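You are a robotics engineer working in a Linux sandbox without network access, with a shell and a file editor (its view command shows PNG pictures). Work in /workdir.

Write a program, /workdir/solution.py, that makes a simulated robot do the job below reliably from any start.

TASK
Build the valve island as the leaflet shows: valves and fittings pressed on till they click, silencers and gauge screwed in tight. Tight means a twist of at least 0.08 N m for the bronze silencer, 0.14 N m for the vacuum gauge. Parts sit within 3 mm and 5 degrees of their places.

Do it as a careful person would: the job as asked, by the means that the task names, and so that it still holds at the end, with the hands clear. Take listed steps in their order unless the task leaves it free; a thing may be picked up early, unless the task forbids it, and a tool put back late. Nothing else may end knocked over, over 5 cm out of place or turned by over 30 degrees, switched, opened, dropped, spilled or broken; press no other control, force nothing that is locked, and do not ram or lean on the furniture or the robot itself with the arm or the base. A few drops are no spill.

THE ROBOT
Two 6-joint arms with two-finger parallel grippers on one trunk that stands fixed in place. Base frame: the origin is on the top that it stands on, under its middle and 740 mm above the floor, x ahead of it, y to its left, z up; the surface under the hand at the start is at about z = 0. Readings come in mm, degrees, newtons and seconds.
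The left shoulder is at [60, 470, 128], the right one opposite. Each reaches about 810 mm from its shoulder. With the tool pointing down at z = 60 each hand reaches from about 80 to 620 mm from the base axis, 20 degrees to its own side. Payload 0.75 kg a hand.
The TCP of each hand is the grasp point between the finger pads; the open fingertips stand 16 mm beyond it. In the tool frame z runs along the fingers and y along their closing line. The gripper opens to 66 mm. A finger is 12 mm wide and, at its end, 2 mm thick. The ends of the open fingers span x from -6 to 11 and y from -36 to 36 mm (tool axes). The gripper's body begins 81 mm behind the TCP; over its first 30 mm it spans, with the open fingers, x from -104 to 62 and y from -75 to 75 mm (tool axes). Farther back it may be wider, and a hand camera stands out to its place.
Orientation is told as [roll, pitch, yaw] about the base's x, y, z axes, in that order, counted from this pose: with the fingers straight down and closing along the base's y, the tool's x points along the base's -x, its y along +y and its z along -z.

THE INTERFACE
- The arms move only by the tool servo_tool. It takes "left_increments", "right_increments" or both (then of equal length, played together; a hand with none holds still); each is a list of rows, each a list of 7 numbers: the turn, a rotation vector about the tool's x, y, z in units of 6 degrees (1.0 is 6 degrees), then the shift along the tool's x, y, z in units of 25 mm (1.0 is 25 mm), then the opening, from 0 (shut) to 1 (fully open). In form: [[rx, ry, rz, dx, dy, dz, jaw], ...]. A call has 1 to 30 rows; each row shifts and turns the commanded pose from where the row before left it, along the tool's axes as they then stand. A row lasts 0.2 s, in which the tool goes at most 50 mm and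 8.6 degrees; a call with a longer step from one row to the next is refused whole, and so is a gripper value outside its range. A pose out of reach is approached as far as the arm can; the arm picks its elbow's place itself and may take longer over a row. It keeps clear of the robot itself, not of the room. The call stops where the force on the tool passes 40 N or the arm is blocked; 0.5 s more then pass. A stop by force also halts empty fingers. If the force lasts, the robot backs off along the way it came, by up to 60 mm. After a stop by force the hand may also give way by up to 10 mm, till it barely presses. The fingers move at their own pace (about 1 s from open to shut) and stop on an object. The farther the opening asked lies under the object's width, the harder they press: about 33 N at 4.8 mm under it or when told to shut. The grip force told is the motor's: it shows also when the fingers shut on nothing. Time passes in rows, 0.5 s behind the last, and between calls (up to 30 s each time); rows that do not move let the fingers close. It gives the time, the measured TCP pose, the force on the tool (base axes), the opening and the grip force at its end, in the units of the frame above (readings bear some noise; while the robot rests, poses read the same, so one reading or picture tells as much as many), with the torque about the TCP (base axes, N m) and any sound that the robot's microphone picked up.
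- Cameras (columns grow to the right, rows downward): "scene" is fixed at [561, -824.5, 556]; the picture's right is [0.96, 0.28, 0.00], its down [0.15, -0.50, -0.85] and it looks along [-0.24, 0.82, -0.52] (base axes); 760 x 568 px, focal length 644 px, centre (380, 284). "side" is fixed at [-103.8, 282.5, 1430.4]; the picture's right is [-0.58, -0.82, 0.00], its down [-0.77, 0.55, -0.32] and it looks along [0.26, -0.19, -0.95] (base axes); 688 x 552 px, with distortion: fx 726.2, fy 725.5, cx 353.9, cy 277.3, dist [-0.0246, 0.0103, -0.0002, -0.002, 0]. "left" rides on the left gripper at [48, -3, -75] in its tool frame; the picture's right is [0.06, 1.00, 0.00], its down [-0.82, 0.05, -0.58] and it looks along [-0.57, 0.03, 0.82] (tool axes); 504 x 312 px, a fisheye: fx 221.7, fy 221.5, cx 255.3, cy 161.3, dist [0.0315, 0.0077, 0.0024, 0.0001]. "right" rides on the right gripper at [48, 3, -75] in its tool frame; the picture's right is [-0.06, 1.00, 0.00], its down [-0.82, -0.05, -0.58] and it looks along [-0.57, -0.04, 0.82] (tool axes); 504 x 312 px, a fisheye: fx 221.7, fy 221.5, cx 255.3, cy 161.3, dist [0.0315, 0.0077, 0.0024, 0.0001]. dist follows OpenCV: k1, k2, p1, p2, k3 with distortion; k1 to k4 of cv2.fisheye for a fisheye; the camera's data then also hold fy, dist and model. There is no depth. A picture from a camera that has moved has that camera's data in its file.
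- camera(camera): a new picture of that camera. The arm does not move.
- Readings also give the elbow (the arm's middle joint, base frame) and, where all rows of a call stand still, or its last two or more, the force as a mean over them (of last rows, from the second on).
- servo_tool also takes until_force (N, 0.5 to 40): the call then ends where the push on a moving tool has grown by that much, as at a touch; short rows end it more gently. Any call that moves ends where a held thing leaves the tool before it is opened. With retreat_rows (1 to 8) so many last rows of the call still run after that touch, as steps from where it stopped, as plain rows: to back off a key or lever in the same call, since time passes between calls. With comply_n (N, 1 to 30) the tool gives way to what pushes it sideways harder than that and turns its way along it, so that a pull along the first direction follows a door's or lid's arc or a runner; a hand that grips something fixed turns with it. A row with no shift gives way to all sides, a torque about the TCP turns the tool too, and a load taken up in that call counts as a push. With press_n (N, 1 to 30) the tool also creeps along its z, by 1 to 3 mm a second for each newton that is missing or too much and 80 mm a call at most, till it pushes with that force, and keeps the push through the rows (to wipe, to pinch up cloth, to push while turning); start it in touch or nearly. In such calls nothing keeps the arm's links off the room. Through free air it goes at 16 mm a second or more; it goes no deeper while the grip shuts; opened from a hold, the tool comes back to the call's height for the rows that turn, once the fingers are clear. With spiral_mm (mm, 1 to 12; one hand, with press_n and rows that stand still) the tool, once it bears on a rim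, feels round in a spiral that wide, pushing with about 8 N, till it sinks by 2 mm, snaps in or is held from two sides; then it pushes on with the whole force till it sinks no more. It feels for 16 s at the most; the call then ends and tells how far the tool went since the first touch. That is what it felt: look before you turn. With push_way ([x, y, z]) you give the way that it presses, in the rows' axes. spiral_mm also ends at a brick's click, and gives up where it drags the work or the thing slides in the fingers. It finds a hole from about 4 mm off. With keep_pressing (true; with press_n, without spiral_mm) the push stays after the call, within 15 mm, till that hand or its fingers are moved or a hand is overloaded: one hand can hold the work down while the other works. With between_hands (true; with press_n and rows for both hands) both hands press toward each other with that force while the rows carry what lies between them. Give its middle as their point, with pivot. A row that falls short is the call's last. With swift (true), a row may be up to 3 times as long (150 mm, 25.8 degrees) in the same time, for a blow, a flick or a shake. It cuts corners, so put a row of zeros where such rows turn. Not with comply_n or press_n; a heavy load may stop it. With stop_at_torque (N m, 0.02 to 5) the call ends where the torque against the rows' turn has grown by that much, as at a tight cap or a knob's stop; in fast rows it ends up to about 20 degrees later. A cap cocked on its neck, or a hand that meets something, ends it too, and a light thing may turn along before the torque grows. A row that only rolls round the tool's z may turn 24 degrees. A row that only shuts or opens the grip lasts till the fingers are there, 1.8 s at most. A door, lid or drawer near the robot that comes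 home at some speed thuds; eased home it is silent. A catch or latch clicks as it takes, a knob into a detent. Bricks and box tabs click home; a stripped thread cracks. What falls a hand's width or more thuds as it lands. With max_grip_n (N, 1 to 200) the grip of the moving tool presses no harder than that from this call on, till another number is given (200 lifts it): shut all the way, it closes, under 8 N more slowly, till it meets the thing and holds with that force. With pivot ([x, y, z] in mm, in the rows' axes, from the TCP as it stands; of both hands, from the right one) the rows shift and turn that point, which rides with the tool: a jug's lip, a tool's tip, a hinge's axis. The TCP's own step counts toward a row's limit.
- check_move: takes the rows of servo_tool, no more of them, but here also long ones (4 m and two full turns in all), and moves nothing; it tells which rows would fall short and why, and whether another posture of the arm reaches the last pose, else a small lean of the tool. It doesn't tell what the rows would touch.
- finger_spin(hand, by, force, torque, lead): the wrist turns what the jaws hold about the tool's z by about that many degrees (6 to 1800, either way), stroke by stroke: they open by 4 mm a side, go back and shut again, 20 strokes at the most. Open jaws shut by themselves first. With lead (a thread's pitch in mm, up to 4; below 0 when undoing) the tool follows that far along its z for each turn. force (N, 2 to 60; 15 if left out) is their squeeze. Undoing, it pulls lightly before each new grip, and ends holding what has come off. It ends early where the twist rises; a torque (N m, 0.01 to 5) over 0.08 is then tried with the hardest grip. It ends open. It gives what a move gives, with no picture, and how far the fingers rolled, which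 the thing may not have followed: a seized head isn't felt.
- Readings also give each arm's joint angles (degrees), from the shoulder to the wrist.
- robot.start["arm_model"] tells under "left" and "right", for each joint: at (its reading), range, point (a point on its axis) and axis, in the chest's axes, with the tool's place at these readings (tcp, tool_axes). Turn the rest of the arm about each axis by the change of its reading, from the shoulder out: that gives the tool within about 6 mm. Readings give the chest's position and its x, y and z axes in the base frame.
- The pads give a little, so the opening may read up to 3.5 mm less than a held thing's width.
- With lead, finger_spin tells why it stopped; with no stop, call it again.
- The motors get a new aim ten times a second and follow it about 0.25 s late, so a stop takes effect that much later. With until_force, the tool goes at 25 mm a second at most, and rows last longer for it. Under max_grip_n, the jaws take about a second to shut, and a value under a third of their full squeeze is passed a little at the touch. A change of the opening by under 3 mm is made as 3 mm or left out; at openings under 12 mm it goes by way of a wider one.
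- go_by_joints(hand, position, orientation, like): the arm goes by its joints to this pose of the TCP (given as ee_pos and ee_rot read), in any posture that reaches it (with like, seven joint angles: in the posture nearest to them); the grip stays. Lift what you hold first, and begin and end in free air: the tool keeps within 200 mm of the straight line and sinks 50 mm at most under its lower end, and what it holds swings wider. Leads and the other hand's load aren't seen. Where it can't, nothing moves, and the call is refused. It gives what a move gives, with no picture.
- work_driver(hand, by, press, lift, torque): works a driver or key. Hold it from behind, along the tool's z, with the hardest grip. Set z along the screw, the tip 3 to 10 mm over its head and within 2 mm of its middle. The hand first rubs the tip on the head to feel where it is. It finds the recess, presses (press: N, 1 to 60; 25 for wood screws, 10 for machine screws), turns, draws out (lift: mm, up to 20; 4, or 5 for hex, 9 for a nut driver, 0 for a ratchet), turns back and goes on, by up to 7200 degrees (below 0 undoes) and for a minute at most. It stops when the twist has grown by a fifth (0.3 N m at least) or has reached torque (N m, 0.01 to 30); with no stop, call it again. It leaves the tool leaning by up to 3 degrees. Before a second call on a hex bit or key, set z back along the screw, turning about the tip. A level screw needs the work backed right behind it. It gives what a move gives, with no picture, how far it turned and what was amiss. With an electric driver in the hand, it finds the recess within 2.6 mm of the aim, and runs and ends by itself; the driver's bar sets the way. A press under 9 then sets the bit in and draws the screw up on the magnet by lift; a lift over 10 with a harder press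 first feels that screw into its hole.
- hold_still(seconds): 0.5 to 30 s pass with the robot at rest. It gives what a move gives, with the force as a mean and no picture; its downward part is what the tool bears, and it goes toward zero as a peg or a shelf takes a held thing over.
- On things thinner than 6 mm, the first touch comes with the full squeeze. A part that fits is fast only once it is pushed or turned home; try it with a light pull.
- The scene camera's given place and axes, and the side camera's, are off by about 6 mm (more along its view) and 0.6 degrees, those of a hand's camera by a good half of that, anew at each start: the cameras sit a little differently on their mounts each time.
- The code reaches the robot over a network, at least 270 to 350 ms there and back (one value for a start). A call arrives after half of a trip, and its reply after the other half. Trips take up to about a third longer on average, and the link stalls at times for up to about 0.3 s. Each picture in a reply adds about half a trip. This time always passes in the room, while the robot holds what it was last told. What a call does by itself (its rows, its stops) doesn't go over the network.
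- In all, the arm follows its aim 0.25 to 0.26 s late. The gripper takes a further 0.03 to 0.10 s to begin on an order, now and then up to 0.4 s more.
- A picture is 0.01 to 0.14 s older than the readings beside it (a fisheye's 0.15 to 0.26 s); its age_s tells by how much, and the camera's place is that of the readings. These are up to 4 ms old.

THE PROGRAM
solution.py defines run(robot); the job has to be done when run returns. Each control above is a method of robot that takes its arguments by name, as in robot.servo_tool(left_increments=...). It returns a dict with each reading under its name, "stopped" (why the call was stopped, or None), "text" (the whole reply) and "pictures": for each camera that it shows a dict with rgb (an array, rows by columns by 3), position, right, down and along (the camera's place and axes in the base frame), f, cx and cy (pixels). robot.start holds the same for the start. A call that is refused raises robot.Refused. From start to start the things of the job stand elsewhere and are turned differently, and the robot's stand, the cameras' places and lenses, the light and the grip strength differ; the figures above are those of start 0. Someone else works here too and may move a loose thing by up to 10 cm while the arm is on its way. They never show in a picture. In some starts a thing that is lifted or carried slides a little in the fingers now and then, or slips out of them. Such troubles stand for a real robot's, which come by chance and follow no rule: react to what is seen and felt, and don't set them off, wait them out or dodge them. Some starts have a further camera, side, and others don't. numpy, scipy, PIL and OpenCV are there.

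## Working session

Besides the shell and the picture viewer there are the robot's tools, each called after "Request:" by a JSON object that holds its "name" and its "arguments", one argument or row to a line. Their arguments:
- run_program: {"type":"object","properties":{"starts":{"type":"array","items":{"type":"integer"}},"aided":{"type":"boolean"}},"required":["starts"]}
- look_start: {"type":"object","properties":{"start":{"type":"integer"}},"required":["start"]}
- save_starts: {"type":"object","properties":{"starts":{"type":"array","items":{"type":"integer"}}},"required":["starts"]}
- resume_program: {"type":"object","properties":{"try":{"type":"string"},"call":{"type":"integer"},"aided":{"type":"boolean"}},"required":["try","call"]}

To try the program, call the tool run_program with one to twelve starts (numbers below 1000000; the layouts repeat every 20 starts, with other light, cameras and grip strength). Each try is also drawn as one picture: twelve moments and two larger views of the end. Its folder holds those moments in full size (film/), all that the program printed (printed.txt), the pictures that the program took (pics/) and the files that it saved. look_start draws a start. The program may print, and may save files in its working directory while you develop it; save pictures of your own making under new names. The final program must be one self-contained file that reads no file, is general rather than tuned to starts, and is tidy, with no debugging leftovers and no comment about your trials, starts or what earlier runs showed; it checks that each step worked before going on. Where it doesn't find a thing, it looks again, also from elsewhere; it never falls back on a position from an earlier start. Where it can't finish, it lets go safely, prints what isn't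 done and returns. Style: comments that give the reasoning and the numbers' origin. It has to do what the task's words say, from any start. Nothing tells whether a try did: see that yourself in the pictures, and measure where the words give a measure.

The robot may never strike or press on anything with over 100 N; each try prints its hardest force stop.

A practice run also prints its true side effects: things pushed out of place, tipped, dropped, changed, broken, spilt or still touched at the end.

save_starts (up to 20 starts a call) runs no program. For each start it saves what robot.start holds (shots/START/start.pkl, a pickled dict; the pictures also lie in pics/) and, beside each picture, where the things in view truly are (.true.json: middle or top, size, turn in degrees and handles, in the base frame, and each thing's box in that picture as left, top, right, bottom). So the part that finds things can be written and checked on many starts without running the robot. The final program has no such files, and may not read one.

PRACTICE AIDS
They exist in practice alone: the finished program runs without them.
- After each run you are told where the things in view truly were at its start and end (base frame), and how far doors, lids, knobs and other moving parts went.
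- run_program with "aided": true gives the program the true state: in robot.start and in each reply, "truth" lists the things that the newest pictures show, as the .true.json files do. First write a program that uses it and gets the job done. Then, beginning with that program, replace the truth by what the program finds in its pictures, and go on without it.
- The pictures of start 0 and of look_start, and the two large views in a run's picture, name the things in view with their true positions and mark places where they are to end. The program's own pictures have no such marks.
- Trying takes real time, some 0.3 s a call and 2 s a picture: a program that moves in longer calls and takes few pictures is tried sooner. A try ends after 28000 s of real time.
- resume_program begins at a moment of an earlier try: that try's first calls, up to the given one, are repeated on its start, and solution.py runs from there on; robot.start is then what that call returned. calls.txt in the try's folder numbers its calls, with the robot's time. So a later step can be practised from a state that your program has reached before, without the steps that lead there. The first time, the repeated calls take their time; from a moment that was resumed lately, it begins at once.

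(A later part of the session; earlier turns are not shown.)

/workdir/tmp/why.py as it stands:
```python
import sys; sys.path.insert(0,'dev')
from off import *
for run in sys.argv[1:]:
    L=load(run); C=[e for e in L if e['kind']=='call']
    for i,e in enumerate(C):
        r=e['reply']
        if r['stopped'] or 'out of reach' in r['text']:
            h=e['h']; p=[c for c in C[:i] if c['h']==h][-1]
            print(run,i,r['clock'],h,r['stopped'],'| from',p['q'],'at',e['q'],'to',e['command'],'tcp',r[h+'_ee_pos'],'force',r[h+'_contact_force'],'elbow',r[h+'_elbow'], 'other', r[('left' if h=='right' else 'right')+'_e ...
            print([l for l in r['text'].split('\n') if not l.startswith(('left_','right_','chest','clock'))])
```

Request:
{"name": "run_program", "arguments": {
  "starts": [27,31,32,33,34,36,37,38,39],
  "aided": true
}}

```text
start 27: the program ran to its end; ended at 288 s after 145 calls; force stops 0; side effects: none; picture: runs/015_start27/film.png
truly, at the start (base frame, mm): manifold block middle [390.0, 88.0, 25.0], turned -90.0 degrees; valve seal middle [422.0, 482.0, 18.0], turned -91.0 degrees; valve seal middle [421.0, 426.0, 18.0], turned -91.0 degrees; valve seal middle [420.0, 370.0, 18.0], turned -91.0 degrees; valve seal middle [419.0, 314.0, 18.0], turned -91.0 degrees; solenoid valve middle [238.0, -191.0, 19.0], turned -180.0 degrees; push-in fitting middle [261.0, 336.0, 16.0], turned 47.0 degrees; solenoid valve middle [455.0, -235.0, 19.0], turned -10.0 degrees; push-in fitting middle [319.0, 284.0, 16.0], turned 89.0 degrees; solenoid valve middle [615.0, -197.0, 11.0], turned -40.0 degrees; push-in fitting middle [430.0, 534.0, 9.0], turned 83.0 degrees; solenoid valve middle [292.0, -121.0, 19.0], turned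 120.0 degrees; push-in fitting middle [541.0, 325.0, 8.0], turned -35.0 degrees; bronze silencer middle [470.0, -102.0, 18.0], turned -12.0 degrees; bronze silencer middle [418.0, -142.0, 18.0], turned 136.0 degrees; vacuum gauge middle [280.0, -325.0, 29.0], turned 21.0 degrees
truly, at the end (base frame, mm): manifold block middle [390.0, 88.0, 25.0], turned -90.0 degrees; valve seal middle [422.0, 482.0, 18.0], turned -91.0 degrees; valve seal middle [421.0, 426.0, 18.0], turned -91.0 degrees; valve seal middle [420.0, 370.0, 18.0], turned -91.0 degrees; valve seal middle [419.0, 314.0, 18.0], turned -91.0 degrees; solenoid valve middle [238.0, -191.0, 19.0], turned -180.0 degrees; push-in fitting middle [261.0, 336.0, 16.0], turned 47.0 degrees; solenoid valve middle [455.0, -235.0, 19.0], turned -10.0 degrees; push-in fitting middle [319.0, 284.0, 16.0], turned 89.0 degrees; solenoid valve middle [615.0, -197.0, 11.0], turned -40.0 degrees; push-in fitting middle [430.0, 534.0, 9.0], turned 83.0 degrees; solenoid valve middle [292.0, -121.0, 19.0], turned 120.0 degrees; push-in fitting middle [541.0, 325.0, 8.0], turned -35.0 degrees; bronze silencer middle [470.0, -102.0, 18.0], turned -12.0 degrees; bronze silencer middle [418.0, -142.0, 18.0], turned 136.0 degrees; vacuum gauge middle [280.0, -325.0, 29.0], turned 21.0 degrees

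start 31: the program ran to its end; ended at 265 s after 135 calls; force stops 0; side effects: none; picture: runs/015_start31/film.png
truly, at the start (base frame, mm): manifold block middle [404.0, -3.0, 25.0], turned -85.0 degrees; valve seal middle [430.0, 383.0, 18.0], turned -90.0 degrees; valve seal middle [430.0, 327.0, 18.0], turned -90.0 degrees; valve seal middle [430.0, 271.0, 18.0], turned -90.0 degrees; valve seal middle [430.0, 215.0, 18.0], turned -90.0 degrees; solenoid valve middle [455.0, -256.0, 19.0], turned 178.0 degrees; push-in fitting middle [457.0, 449.0, 8.0], turned -71.0 degrees; solenoid valve middle [236.0, -249.0, 19.0], turned -174.0 degrees; push-in fitting middle [282.0, 396.0, 16.0], turned -106.0 degrees; solenoid valve middle [501.0, -406.0, 17.0], turned -3.0 degrees; push-in fitting middle [531.0, 243.0, 8.0], turned -159.0 degrees; solenoid valve middle [314.0, -417.0, 19.0], turned 77.0 degrees; push-in fitting middle [495.0, 236.0, 16.0], turned 169.0 degrees; bronze silencer middle [443.0, -358.0, 18.0], turned 34.0 degrees; bronze silencer middle [260.0, -313.0, 18.0], turned 60.0 degrees; vacuum gauge middle [516.0, -285.0, 21.0], turned 67.0 degrees
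truly, at the end (base frame, mm): manifold block middle [404.0, -3.0, 25.0], turned -85.0 degrees; valve seal middle [430.0, 383.0, 18.0], turned -90.0 degrees; valve seal middle [430.0, 327.0, 18.0], turned -90.0 degrees; valve seal middle [430.0, 271.0, 18.0], turned -90.0 degrees; valve seal middle [430.0, 215.0, 18.0], turned -90.0 degrees; solenoid valve middle [455.0, -256.0, 19.0], turned 178.0 degrees; push-in fitting middle [457.0, 449.0, 8.0], turned -71.0 degrees; solenoid valve middle [236.0, -249.0, 19.0], turned -174.0 degrees; push-in fitting middle [282.0, 396.0, 16.0], turned -106.0 degrees; solenoid valve middle [501.0, -406.0, 17.0], turned -3.0 degrees; push-in fitting middle [531.0, 243.0, 8.0], turned -159.0 degrees; solenoid valve middle [314.0, -417.0, 19.0], turned 77.0 degrees; push-in fitting middle [495.0, 236.0, 16.0], turned 169.0 degrees; bronze silencer middle [443.0, -358.0, 18.0], turned 34.0 degrees; bronze silencer middle [260.0, -313.0, 18.0], turned 60.0 degrees; vacuum gauge middle [516.0, -285.0, 21.0], turned 67.0 degrees

start 32: the program ran to its end; ended at 220 s after 109 calls; force stops 0; side effects: none; picture: runs/015_start32/film.png
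truly, at the start (base frame, mm): manifold block middle [395.0, -56.0, 25.0], turned -83.0 degrees; valve seal middle [409.0, 340.0, 18.0], turned -88.0 degrees; valve seal middle [411.0, 284.0, 18.0], turned -88.0 degrees; valve seal middle [413.0, 228.0, 18.0], turned -88.0 degrees; valve seal middle [416.0, 172.0, 18.0], turned -88.0 degrees; solenoid valve middle [373.0, -472.0, 19.0], turned -176.0 degrees; push-in fitting middle [485.0, 347.0, 10.0], turned -37.0 degrees; solenoid valve middle [377.0, -308.0, 19.0], turned 68.0 degrees; push-in fitting middle [245.0, 181.0, 16.0], turned 103.0 degrees; solenoid valve middle [459.0, -483.0, 19.0], turned -86.0 degrees; push-in fitting middle [247.0, 243.0, 16.0], turned 97.0 degrees; solenoid valve middle [224.0, -351.0, 18.0], turned -176.0 degrees; push-in fitting middle [468.0, 155.0, 16.0], turned 127.0 degrees; bronze silencer middle [482.0, -309.0, 18.0], turned -42.0 degrees; bronze silencer middle [225.0, -485.0, 10.0], turned 21.0 degrees; vacuum gauge middle [221.0, -280.0, 19.0], turned -141.0 degrees
truly, at the end (base frame, mm): manifold block middle [395.0, -56.0, 25.0], turned -83.0 degrees; valve seal middle [409.0, 340.0, 18.0], turned -88.0 degrees; valve seal middle [411.0, 284.0, 18.0], turned -88.0 degrees; valve seal middle [413.0, 228.0, 18.0], turned -88.0 degrees; valve seal middle [416.0, 172.0, 18.0], turned -88.0 degrees; solenoid valve middle [373.0, -472.0, 19.0], turned -176.0 degrees; push-in fitting middle [485.0, 347.0, 10.0], turned -37.0 degrees; solenoid valve middle [377.0, -308.0, 19.0], turned 68.0 degrees; push-in fitting middle [245.0, 181.0, 16.0], turned 103.0 degrees; solenoid valve middle [459.0, -483.0, 19.0], turned -86.0 degrees; push-in fitting middle [247.0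, 243.0, 16.0], turned 97.0 degrees; solenoid valve middle [224.0, -351.0, 18.0], turned -176.0 degrees; push-in fitting middle [468.0, 155.0, 16.0], turned 127.0 degrees; bronze silencer middle [482.0, -309.0, 18.0], turned -42.0 degrees; bronze silencer middle [225.0, -485.0, 10.0], turned 21.0 degrees; vacuum gauge middle [221.0, -280.0, 19.0], turned -141.0 degrees

start 33: the program ran to its end; ended at 270 s after 133 calls; force stops 0; side effects: none; picture: runs/015_start33/film.png
truly, at the start (base frame, mm): manifold block middle [410.0, -23.0, 25.0], turned -89.0 degrees; valve seal middle [415.0, 388.0, 18.0], turned -87.0 degrees; valve seal middle [418.0, 332.0, 18.0], turned -87.0 degrees; valve seal middle [421.0, 276.0, 18.0], turned -87.0 degrees; valve seal middle [423.0, 220.0, 18.0], turned -87.0 degrees; solenoid valve middle [498.0, -285.0, 19.0], turned -7.0 degrees; push-in fitting middle [352.0, 221.0, 16.0], turned 32.0 degrees; solenoid valve middle [370.0, -289.0, 19.0], turned -136.0 degrees; push-in fitting middle [430.0, 177.0, 10.0], turned -89.0 degrees; solenoid valve middle [278.0, -240.0, 19.0], turned 96.0 degrees; push-in fitting middle [476.0, 372.0, 16.0], turned -142.0 degrees; solenoid valve middle [270.0, -312.0, 19.0], turned -117.0 degrees; push-in fitting middle [194.0, 284.0, 8.0], turned -39.0 degrees; bronze silencer middle [373.0, -454.0, 14.0], turned 145.0 degrees; bronze silencer middle [535.0, -391.0, 10.0], turned -8.0 degrees; vacuum gauge middle [224.0, -401.0, 21.0], turned -52.0 degrees
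truly, at the end (base frame, mm): manifold block middle [410.0, -23.0, 25.0], turned -89.0 degrees; valve seal middle [415.0, 388.0, 18.0], turned -87.0 degrees; valve seal middle [418.0, 332.0, 18.0], turned -87.0 degrees; valve seal middle [421.0, 276.0, 18.0], turned -87.0 degrees; valve seal middle [423.0, 220.0, 18.0], turned -87.0 degrees; solenoid valve middle [498.0, -285.0, 19.0], turned -7.0 degrees; push-in fitting middle [352.0, 221.0, 16.0], turned 32.0 degrees; solenoid valve middle [370.0, -289.0, 19.0], turned -136.0 degrees; push-in fitting middle [430.0, 177.0, 10.0], turned -89.0 degrees; solenoid valve middle [278.0, -240.0, 19.0], turned 96.0 degrees; push-in fitting middle [476.0, 372.0, 16.0], turned -142.0 degrees; solenoid valve middle [270.0, -312.0, 19.0], turned -117.0 degrees; push-in fitting middle [194.0, 284.0, 8.0], turned -39.0 degrees; bronze silencer middle [373.0, -454.0, 14.0], turned 145.0 degrees; bronze silencer middle [535.0, -391.0, 10.0], turned -8.0 degrees; vacuum gauge middle [224.0, -401.0, 21.0], turned -52.0 degrees

start 34: the program ran to its end; ended at 265 s after 129 calls; force stops 0; side effects: none; picture: runs/015_start34/film.png
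truly, at the start (base frame, mm): manifold block middle [358.0, 32.0, 25.0], turned -82.0 degrees; valve seal middle [408.0, 450.0, 18.0], turned -85.0 degrees; valve seal middle [412.0, 394.0, 18.0], turned -85.0 degrees; valve seal middle [417.0, 338.0, 18.0], turned -85.0 degrees; valve seal middle [421.0, 282.0, 18.0], turned -85.0 degrees; solenoid valve middle [372.0, -190.0, 19.0], turned 67.0 degrees; push-in fitting middle [273.0, 385.0, 16.0], turned 104.0 degrees; solenoid valve middle [637.0, -334.0, 11.0], turned -174.0 degrees; push-in fitting middle [466.0, 378.0, 16.0], turned 179.0 degrees; solenoid valve middle [523.0, -234.0, 16.0], turned 0.0 degrees; push-in fitting middle [342.0, 299.0, 16.0], turned 25.0 degrees; solenoid valve middle [231.0, -247.0, 18.0], turned 180.0 degrees; push-in fitting middle [362.0, 264.0, 16.0], turned -116.0 degrees; bronze silencer middle [310.0, -237.0, 18.0], turned 80.0 degrees; bronze silencer middle [483.0, -421.0, 10.0], turned -84.0 degrees; vacuum gauge middle [381.0, -352.0, 29.0], turned -84.0 degrees
truly, at the end (base frame, mm): manifold block middle [358.0, 32.0, 25.0], turned -82.0 degrees; valve seal middle [408.0, 450.0, 18.0], turned -85.0 degrees; valve seal middle [412.0, 394.0, 18.0], turned -85.0 degrees; valve seal middle [417.0, 338.0, 18.0], turned -85.0 degrees; valve seal middle [421.0, 282.0, 18.0], turned -85.0 degrees; solenoid valve middle [372.0, -190.0, 19.0], turned 67.0 degrees; push-in fitting middle [273.0, 385.0, 16.0], turned 104.0 degrees; solenoid valve middle [637.0, -334.0, 11.0], turned -174.0 degrees; push-in fitting middle [466.0, 378.0, 16.0], turned 179.0 degrees; solenoid valve middle [523.0, -234.0, 16.0], turned 0.0 degrees; push-in fitting middle [342.0, 299.0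, 16.0], turned 25.0 degrees; solenoid valve middle [231.0, -247.0, 18.0], turned 180.0 degrees; push-in fitting middle [362.0, 264.0, 16.0], turned -116.0 degrees; bronze silencer middle [310.0, -237.0, 18.0], turned 80.0 degrees; bronze silencer middle [483.0, -421.0, 10.0], turned -84.0 degrees; vacuum gauge middle [381.0, -352.0, 29.0], turned -84.0 degrees

start 36: the program ran to its end; ended at 289 s after 143 calls; force stops 0; side effects: none; picture: runs/015_start36/film.png
truly, at the start (base frame, mm): manifold block middle [399.0, -49.0, 25.0], turned -91.0 degrees; valve seal middle [413.0, 337.0, 18.0], turned -90.0 degrees; valve seal middle [413.0, 281.0, 18.0], turned -90.0 degrees; valve seal middle [413.0, 225.0, 18.0], turned -90.0 degrees; valve seal middle [412.0, 169.0, 18.0], turned -90.0 degrees; solenoid valve middle [228.0, -350.0, 19.0], turned 104.0 degrees; push-in fitting middle [265.0, 195.0, 16.0], turned 10.0 degrees; solenoid valve middle [540.0, -353.0, 11.0], turned -50.0 degrees; push-in fitting middle [277.0, 68.0, 8.0], turned -91.0 degrees; solenoid valve middle [419.0, -364.0, 19.0], turned 140.0 degrees; push-in fitting middle [231.0, 138.0, 16.0], turned 90.0 degrees; solenoid valve middle [348.0, -309.0, 19.0], turned -46.0 degrees; push-in fitting middle [258.0, 281.0, 16.0], turned 83.0 degrees; bronze silencer middle [285.0, -501.0, 10.0], turned 66.0 degrees; bronze silencer middle [387.0, -451.0, 18.0], turned -8.0 degrees; vacuum gauge middle [483.0, -450.0, 21.0], turned -44.0 degrees
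truly, at the end (base frame, mm): manifold block middle [399.0, -49.0, 25.0], turned -91.0 degrees; valve seal middle [413.0, 337.0, 18.0], turned -90.0 degrees; valve seal middle [413.0, 281.0, 18.0], turned -90.0 degrees; valve seal middle [413.0, 225.0, 18.0], turned -90.0 degrees; valve seal middle [412.0, 169.0, 18.0], turned -90.0 degrees; solenoid valve middle [228.0, -350.0, 19.0], turned 104.0 degrees; push-in fitting middle [265.0, 195.0, 16.0], turned 10.0 degrees; solenoid valve middle [540.0, -353.0, 11.0], turned -50.0 degrees; push-in fitting middle [277.0, 68.0, 8.0], turned -91.0 degrees; solenoid valve middle [419.0, -364.0, 19.0], turned 140.0 degrees; push-in fitting middle [231.0, 138.0, 16.0], turned 90.0 degrees; solenoid valve middle [348.0, -309.0, 19.0], turned -46.0 degrees; push-in fitting middle [258.0, 281.0, 16.0], turned 83.0 degrees; bronze silencer middle [285.0, -501.0, 10.0], turned 66.0 degrees; bronze silencer middle [387.0, -451.0, 18.0], turned -8.0 degrees; vacuum gauge middle [483.0, -450.0, 21.0], turned -44.0 degrees

start 37: the program ran to its end; ended at 268 s after 135 calls; force stops 0; side effects: none; picture: runs/015_start37/film.png
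truly, at the start (base frame, mm): manifold block middle [368.0, 95.0, 25.0], turned -95.0 degrees; valve seal middle [420.0, 497.0, 18.0], turned -91.0 degrees; valve seal middle [419.0, 441.0, 18.0], turned -91.0 degrees; valve seal middle [417.0, 385.0, 18.0], turned -91.0 degrees; valve seal middle [416.0, 329.0, 18.0], turned -91.0 degrees; solenoid valve middle [507.0, -231.0, 18.0], turned 0.0 degrees; push-in fitting middle [465.0, 329.0, 16.0], turned 71.0 degrees; solenoid valve middle [439.0, -327.0, 19.0], turned -56.0 degrees; push-in fitting middle [496.0, 455.0, 10.0], turned -4.0 degrees; solenoid valve middle [408.0, -199.0, 19.0], turned 150.0 degrees; push-in fitting middle [319.0, 349.0, 16.0], turned 67.0 degrees; solenoid valve middle [335.0, -257.0, 19.0], turned -47.0 degrees; push-in fitting middle [505.0, 346.0, 8.0], turned -37.0 degrees; bronze silencer middle [399.0, -97.0, 16.0], turned 13.0 degrees; bronze silencer middle [265.0, -157.0, 18.0], turned -118.0 degrees; vacuum gauge middle [262.0, -335.0, 29.0], turned 27.0 degrees
truly, at the end (base frame, mm): manifold block middle [368.0, 95.0, 25.0], turned -95.0 degrees; valve seal middle [420.0, 497.0, 18.0], turned -91.0 degrees; valve seal middle [419.0, 441.0, 18.0], turned -91.0 degrees; valve seal middle [417.0, 385.0, 18.0], turned -91.0 degrees; valve seal middle [416.0, 329.0, 18.0], turned -91.0 degrees; solenoid valve middle [507.0, -231.0, 18.0], turned 0.0 degrees; push-in fitting middle [465.0, 329.0, 16.0], turned 71.0 degrees; solenoid valve middle [439.0, -327.0, 19.0], turned -56.0 degrees; push-in fitting middle [496.0, 455.0, 10.0], turned -4.0 degrees; solenoid valve middle [408.0, -199.0, 19.0], turned 150.0 degrees; push-in fitting middle [319.0, 349.0, 16.0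], turned 67.0 degrees; solenoid valve middle [335.0, -257.0, 19.0], turned -47.0 degrees; push-in fitting middle [505.0, 346.0, 8.0], turned -37.0 degrees; bronze silencer middle [399.0, -97.0, 16.0], turned 13.0 degrees; bronze silencer middle [265.0, -157.0, 18.0], turned -118.0 degrees; vacuum gauge middle [262.0, -335.0, 29.0], turned 27.0 degrees

start 38: the program ran to its end; ended at 286 s after 131 calls; force stops 0; side effects: none; picture: runs/015_start38/film.png
truly, at the start (base frame, mm): manifold block middle [396.0, -55.0, 25.0], turned -89.0 degrees; valve seal middle [430.0, 333.0, 18.0], turned -90.0 degrees; valve seal middle [430.0, 277.0, 18.0], turned -90.0 degrees; valve seal middle [430.0, 221.0, 18.0], turned -90.0 degrees; valve seal middle [430.0, 165.0, 18.0], turned -90.0 degrees; solenoid valve middle [458.0, -304.0, 19.0], turned -128.0 degrees; push-in fitting middle [376.0, 186.0, 16.0], turned -149.0 degrees; solenoid valve middle [265.0, -363.0, 19.0], turned -8.0 degrees; push-in fitting middle [253.0, 179.0, 16.0], turned 175.0 degrees; solenoid valve middle [411.0, -375.0, 19.0], turned 126.0 degrees; push-in fitting middle [329.0, 305.0, 16.0], turned 107.0 degrees; solenoid valve middle [547.0, -363.0, 11.0], turned -156.0 degrees; push-in fitting middle [277.0, 252.0, 16.0], turned -53.0 degrees; bronze silencer middle [489.0, -443.0, 18.0], turned -149.0 degrees; bronze silencer middle [376.0, -454.0, 18.0], turned 115.0 degrees; vacuum gauge middle [267.0, -268.0, 29.0], turned 175.0 degrees
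truly, at the end (base frame, mm): manifold block middle [396.0, -55.0, 25.0], turned -89.0 degrees; valve seal middle [430.0, 333.0, 18.0], turned -90.0 degrees; valve seal middle [430.0, 277.0, 18.0], turned -90.0 degrees; valve seal middle [430.0, 221.0, 18.0], turned -90.0 degrees; valve seal middle [430.0, 165.0, 18.0], turned -90.0 degrees; solenoid valve middle [458.0, -304.0, 19.0], turned -128.0 degrees; push-in fitting middle [376.0, 186.0, 16.0], turned -149.0 degrees; solenoid valve middle [265.0, -363.0, 19.0], turned -8.0 degrees; push-in fitting middle [253.0, 179.0, 16.0], turned 175.0 degrees; solenoid valve middle [411.0, -375.0, 19.0], turned 126.0 degrees; push-in fitting middle [329.0, 305.0, 16.0], turned 107.0 degrees; solenoid valve middle [547.0, -363.0, 11.0], turned -156.0 degrees; push-in fitting middle [277.0, 252.0, 16.0], turned -53.0 degrees; bronze silencer middle [489.0, -443.0, 18.0], turned -149.0 degrees; bronze silencer middle [376.0, -454.0, 18.0], turned 115.0 degrees; vacuum gauge middle [267.0, -268.0, 29.0], turned 175.0 degrees

start 39: the program ran to its end; ended at 277 s after 127 calls; force stops 0; side effects: none; picture: runs/015_start39/film.png
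truly, at the start (base frame, mm): manifold block middle [363.0, 44.0, 25.0], turned -85.0 degrees; valve seal middle [414.0, 442.0, 18.0], turned -88.0 degrees; valve seal middle [416.0, 386.0, 18.0], turned -88.0 degrees; valve seal middle [417.0, 330.0, 18.0], turned -88.0 degrees; valve seal middle [419.0, 274.0, 18.0], turned -88.0 degrees; solenoid valve middle [234.0, -222.0, 18.0], turned 180.0 degrees; push-in fitting middle [484.0, 201.0, 8.0], turned -80.0 degrees; solenoid valve middle [508.0, -368.0, 18.0], turned 0.0 degrees; push-in fitting middle [210.0, 419.0, 9.0], turned -136.0 degrees; solenoid valve middle [285.0, -303.0, 19.0], turned -114.0 degrees; push-in fitting middle [250.0, 327.0, 16.0], turned -152.0 degrees; solenoid valve middle [416.0, -385.0, 19.0], turned -91.0 degrees; push-in fitting middle [176.0, 291.0, 8.0], turned 139.0 degrees; bronze silencer middle [284.0, -174.0, 18.0], turned 95.0 degrees; bronze silencer middle [511.0, -240.0, 14.0], turned -102.0 degrees; vacuum gauge middle [310.0, -386.0, 29.0], turned -107.0 degrees
truly, at the end (base frame, mm): manifold block middle [363.0, 44.0, 25.0], turned -85.0 degrees; valve seal middle [414.0, 442.0, 18.0], turned -88.0 degrees; valve seal middle [416.0, 386.0, 18.0], turned -88.0 degrees; valve seal middle [417.0, 330.0, 18.0], turned -88.0 degrees; valve seal middle [419.0, 274.0, 18.0], turned -88.0 degrees; solenoid valve middle [234.0, -222.0, 18.0], turned 180.0 degrees; push-in fitting middle [484.0, 201.0, 8.0], turned -80.0 degrees; solenoid valve middle [508.0, -368.0, 18.0], turned 0.0 degrees; push-in fitting middle [210.0, 419.0, 9.0], turned -136.0 degrees; solenoid valve middle [285.0, -303.0, 19.0], turned -114.0 degrees; push-in fitting middle [250.0, 327.0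, 16.0], turned -152.0 degrees; solenoid valve middle [416.0, -385.0, 19.0], turned -91.0 degrees; push-in fitting middle [176.0, 291.0, 8.0], turned 139.0 degrees; bronze silencer middle [284.0, -174.0, 18.0], turned 95.0 degrees; bronze silencer middle [511.0, -240.0, 14.0], turned -102.0 degrees; vacuum gauge middle [310.0, -386.0, 29.0], turned -107.0 degrees
```

```bash
cd /workdir; for d in runs/015*; do echo $d $(grep -c sight $d/printed.txt) $(grep sight $d/printed.txt | awk '$3<0.64' | wc -l) $(grep -c calibrated $d/printed.txt) $(grep calibrated $d/printed.txt | tail -1 | cut -c14-70); grep -v "sight\|calibrated" $d/printed.txt | cut -c1-60 | grep -v '^ *$' | tr '\n' '|'; echo; done
```

```text
runs/015_start27 24 0 5 [388.03 97.04 0. 0. 0. -89.06] [1.45 2.7 2.
  leaflet 0.93 [514.3   95.05   3.92] -89.90706549125599 59.|clock 102.3 24.734347705|right 161 24 194.1 1.0152777419999985|left 157 24 287.8 1.0754554009999993|cpu 26.904781881|
runs/015_start31 25 0 5 [399.18 -0.6 0. 0. 0. -84.18] [1.72 2.17 0.
  leaflet 0.96 [524.19 -25.97   4.45] -89.85569148104233 59.|clock 102.5 25.676653383|right 152 24 200.9 1.0799652510000008|left 159 18 264.7 0.943929305000001|cpu 27.788532835|
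runs/015_start32 24 0 5 [396.05 -57.25 0. 0. 0. -83.01] [0.84 1.42 1.
  leaflet 0.96 [523.71 -23.4    4.59] -92.37246780097617 60.|clock 97.6 22.306828587|right 157 24 197.2 1.0877446700000029|Traceback (most recent call last):|  File "solution.py", line 1446, in run|    try: run2(robot)|         ~~~~^^^^^^^|  File "solution.py", line 1460, in run2|    t0 = time.process_time(); v = job.look_at(t, 3, (190, 25|                                  ~~~~~~~~~~~^^^^^^^^^^^^^^^|  File "solution.py", line 1235, in look_at|    room.travel(arm, q)|    ~~~~~~~~~~~^^^^^^^^|  File "solution.py", line 853, in travel|    raise Trouble("the arm was stopped on its way")|<run_path>.Trouble: the arm was stopped on its way|cpu 24.047179379|
runs/015_start33 24 0 6 [410.94 -21.02 0. 0. 0. -88.53] [1.05 1.6 0.
  leaflet 0.97 [520.13  16.93   4.21] -87.96887961954924 59.|clock 100.0 23.538508085|right 158 20 185.4 0.8776964599999992|left 151 22 269.1 0.9406985060000004|cpu 25.434926756|
runs/015_start34 24 0 5 [359.02 31.86 0. 0. 0. -81.67] [1.02 0.47 0.
  leaflet 1.0 [532.99  69.36   4.39] -90.17775429004956 59.6|clock 97.7 23.908590902|right 162 21 184.6 0.8513803150000001|left 154 19 264.1 0.9067915670000026|cpu 25.727999122|
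runs/015_start36 25 0 6 [402.33 -46.9 0. -0. -0. -90.79] [0.63 1.36 1.
  leaflet 1.0 [524.58 -46.45   4.85] -90.4166068272193 59.87|clock 102.8 25.805817682|right 159 23 202.1 1.0155256160000015|left 160 23 288.5 0.984596418999999|cpu 27.883353244|
runs/015_start37 24 0 5 [360.28 93.29 0. -0. -0. -95.3 ] [1.18 1.31 2.
  leaflet 0.94 [511.68  86.3    4.44] -91.11426217346327 59.|clock 94.4 24.493307034|right 151 20 178.9 0.8975415769999984|left 153 23 267.0 1.0361566749999973|cpu 26.508185993|
runs/015_start38 24 0 5 [396.97 -54.49 0. 0. 0. -88.55] [1.64 0.85 1.
  leaflet 0.98 [509.28 -59.47   4.8 ] -89.95043135492168 60.|clock 104.4 20.786542707|right 149 20 195.4 0.8220903720000017|left 155 21 285.4 0.8877921559999997|cpu 22.569228556|
runs/015_start39 34 10 5 [356.69 46.27 0. 0. 0. -84.2 ] [0.95 1.75 1.
  leaflet 0.98 [503.04  40.33   3.74] -89.04145645824957 59.|clock 111.8 28.95232094|right 150 22 204.8 0.9943439229999989|left 154 16 276.1 0.7855867550000006|cpu 30.813085199|
```

```bash
cd /workdir && python3 tmp/why.py 015_start32; grep calibrated runs/015_start27/printed.txt | tail -1; grep calibrated runs/015_start37/printed.txt | tail -1
```

```text
015_start32 57 220.1 left stopped in row 10 (left hand): the arm was blocked (upper arm on something outside); the commanded pose is now the measured one | from [  5.78 -11.74 115.29  -4.37  79.71 -76.46] at [ 50.08 -32.2  130.02  -6.84  82.47   7.31] to [ 64.32 -39.35 133.51  -7.73  83.72  29.82] tcp [198.1, 341.7, 174.5] force [0.1, 0.4, -1.0] elbow [-9.9, 554.0, 414.1] other [258.5, -457.3, 230.4]
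["left joints allow a turn about the tool's z of: [180.0, -160.0]", 'the left upper arm leant on something, up to 95 N', 'hardest press of base, trunk or arm so far: 88 N', 'stops so far: 1', 'stopped in row 10 (left hand): the arm was blocked (upper arm on something outside); the commanded pose is now the measured one']
  calibrated [388.03  97.04   0.     0.     0.   -89.06] [1.45 2.7  2.21 1.42 1.06 0.73 1.05 1.33 0.91 1.98 1.48 1.09 0.87 1.62 1.42 1.06 0.82 0.52 0.73 1.22 1.11 0.78 1.93 0.56]
  calibrated [360.28  93.29   0.    -0.    -0.   -95.3 ] [1.18 1.31 2.01 0.66 0.83 1.69 2.1  1.51 0.71 1.08 0.46 0.9  0.64 1.57 0.88 1.39 1.72 1.11 0.87 0.94 0.95 1.33 1.38 0.49]
```

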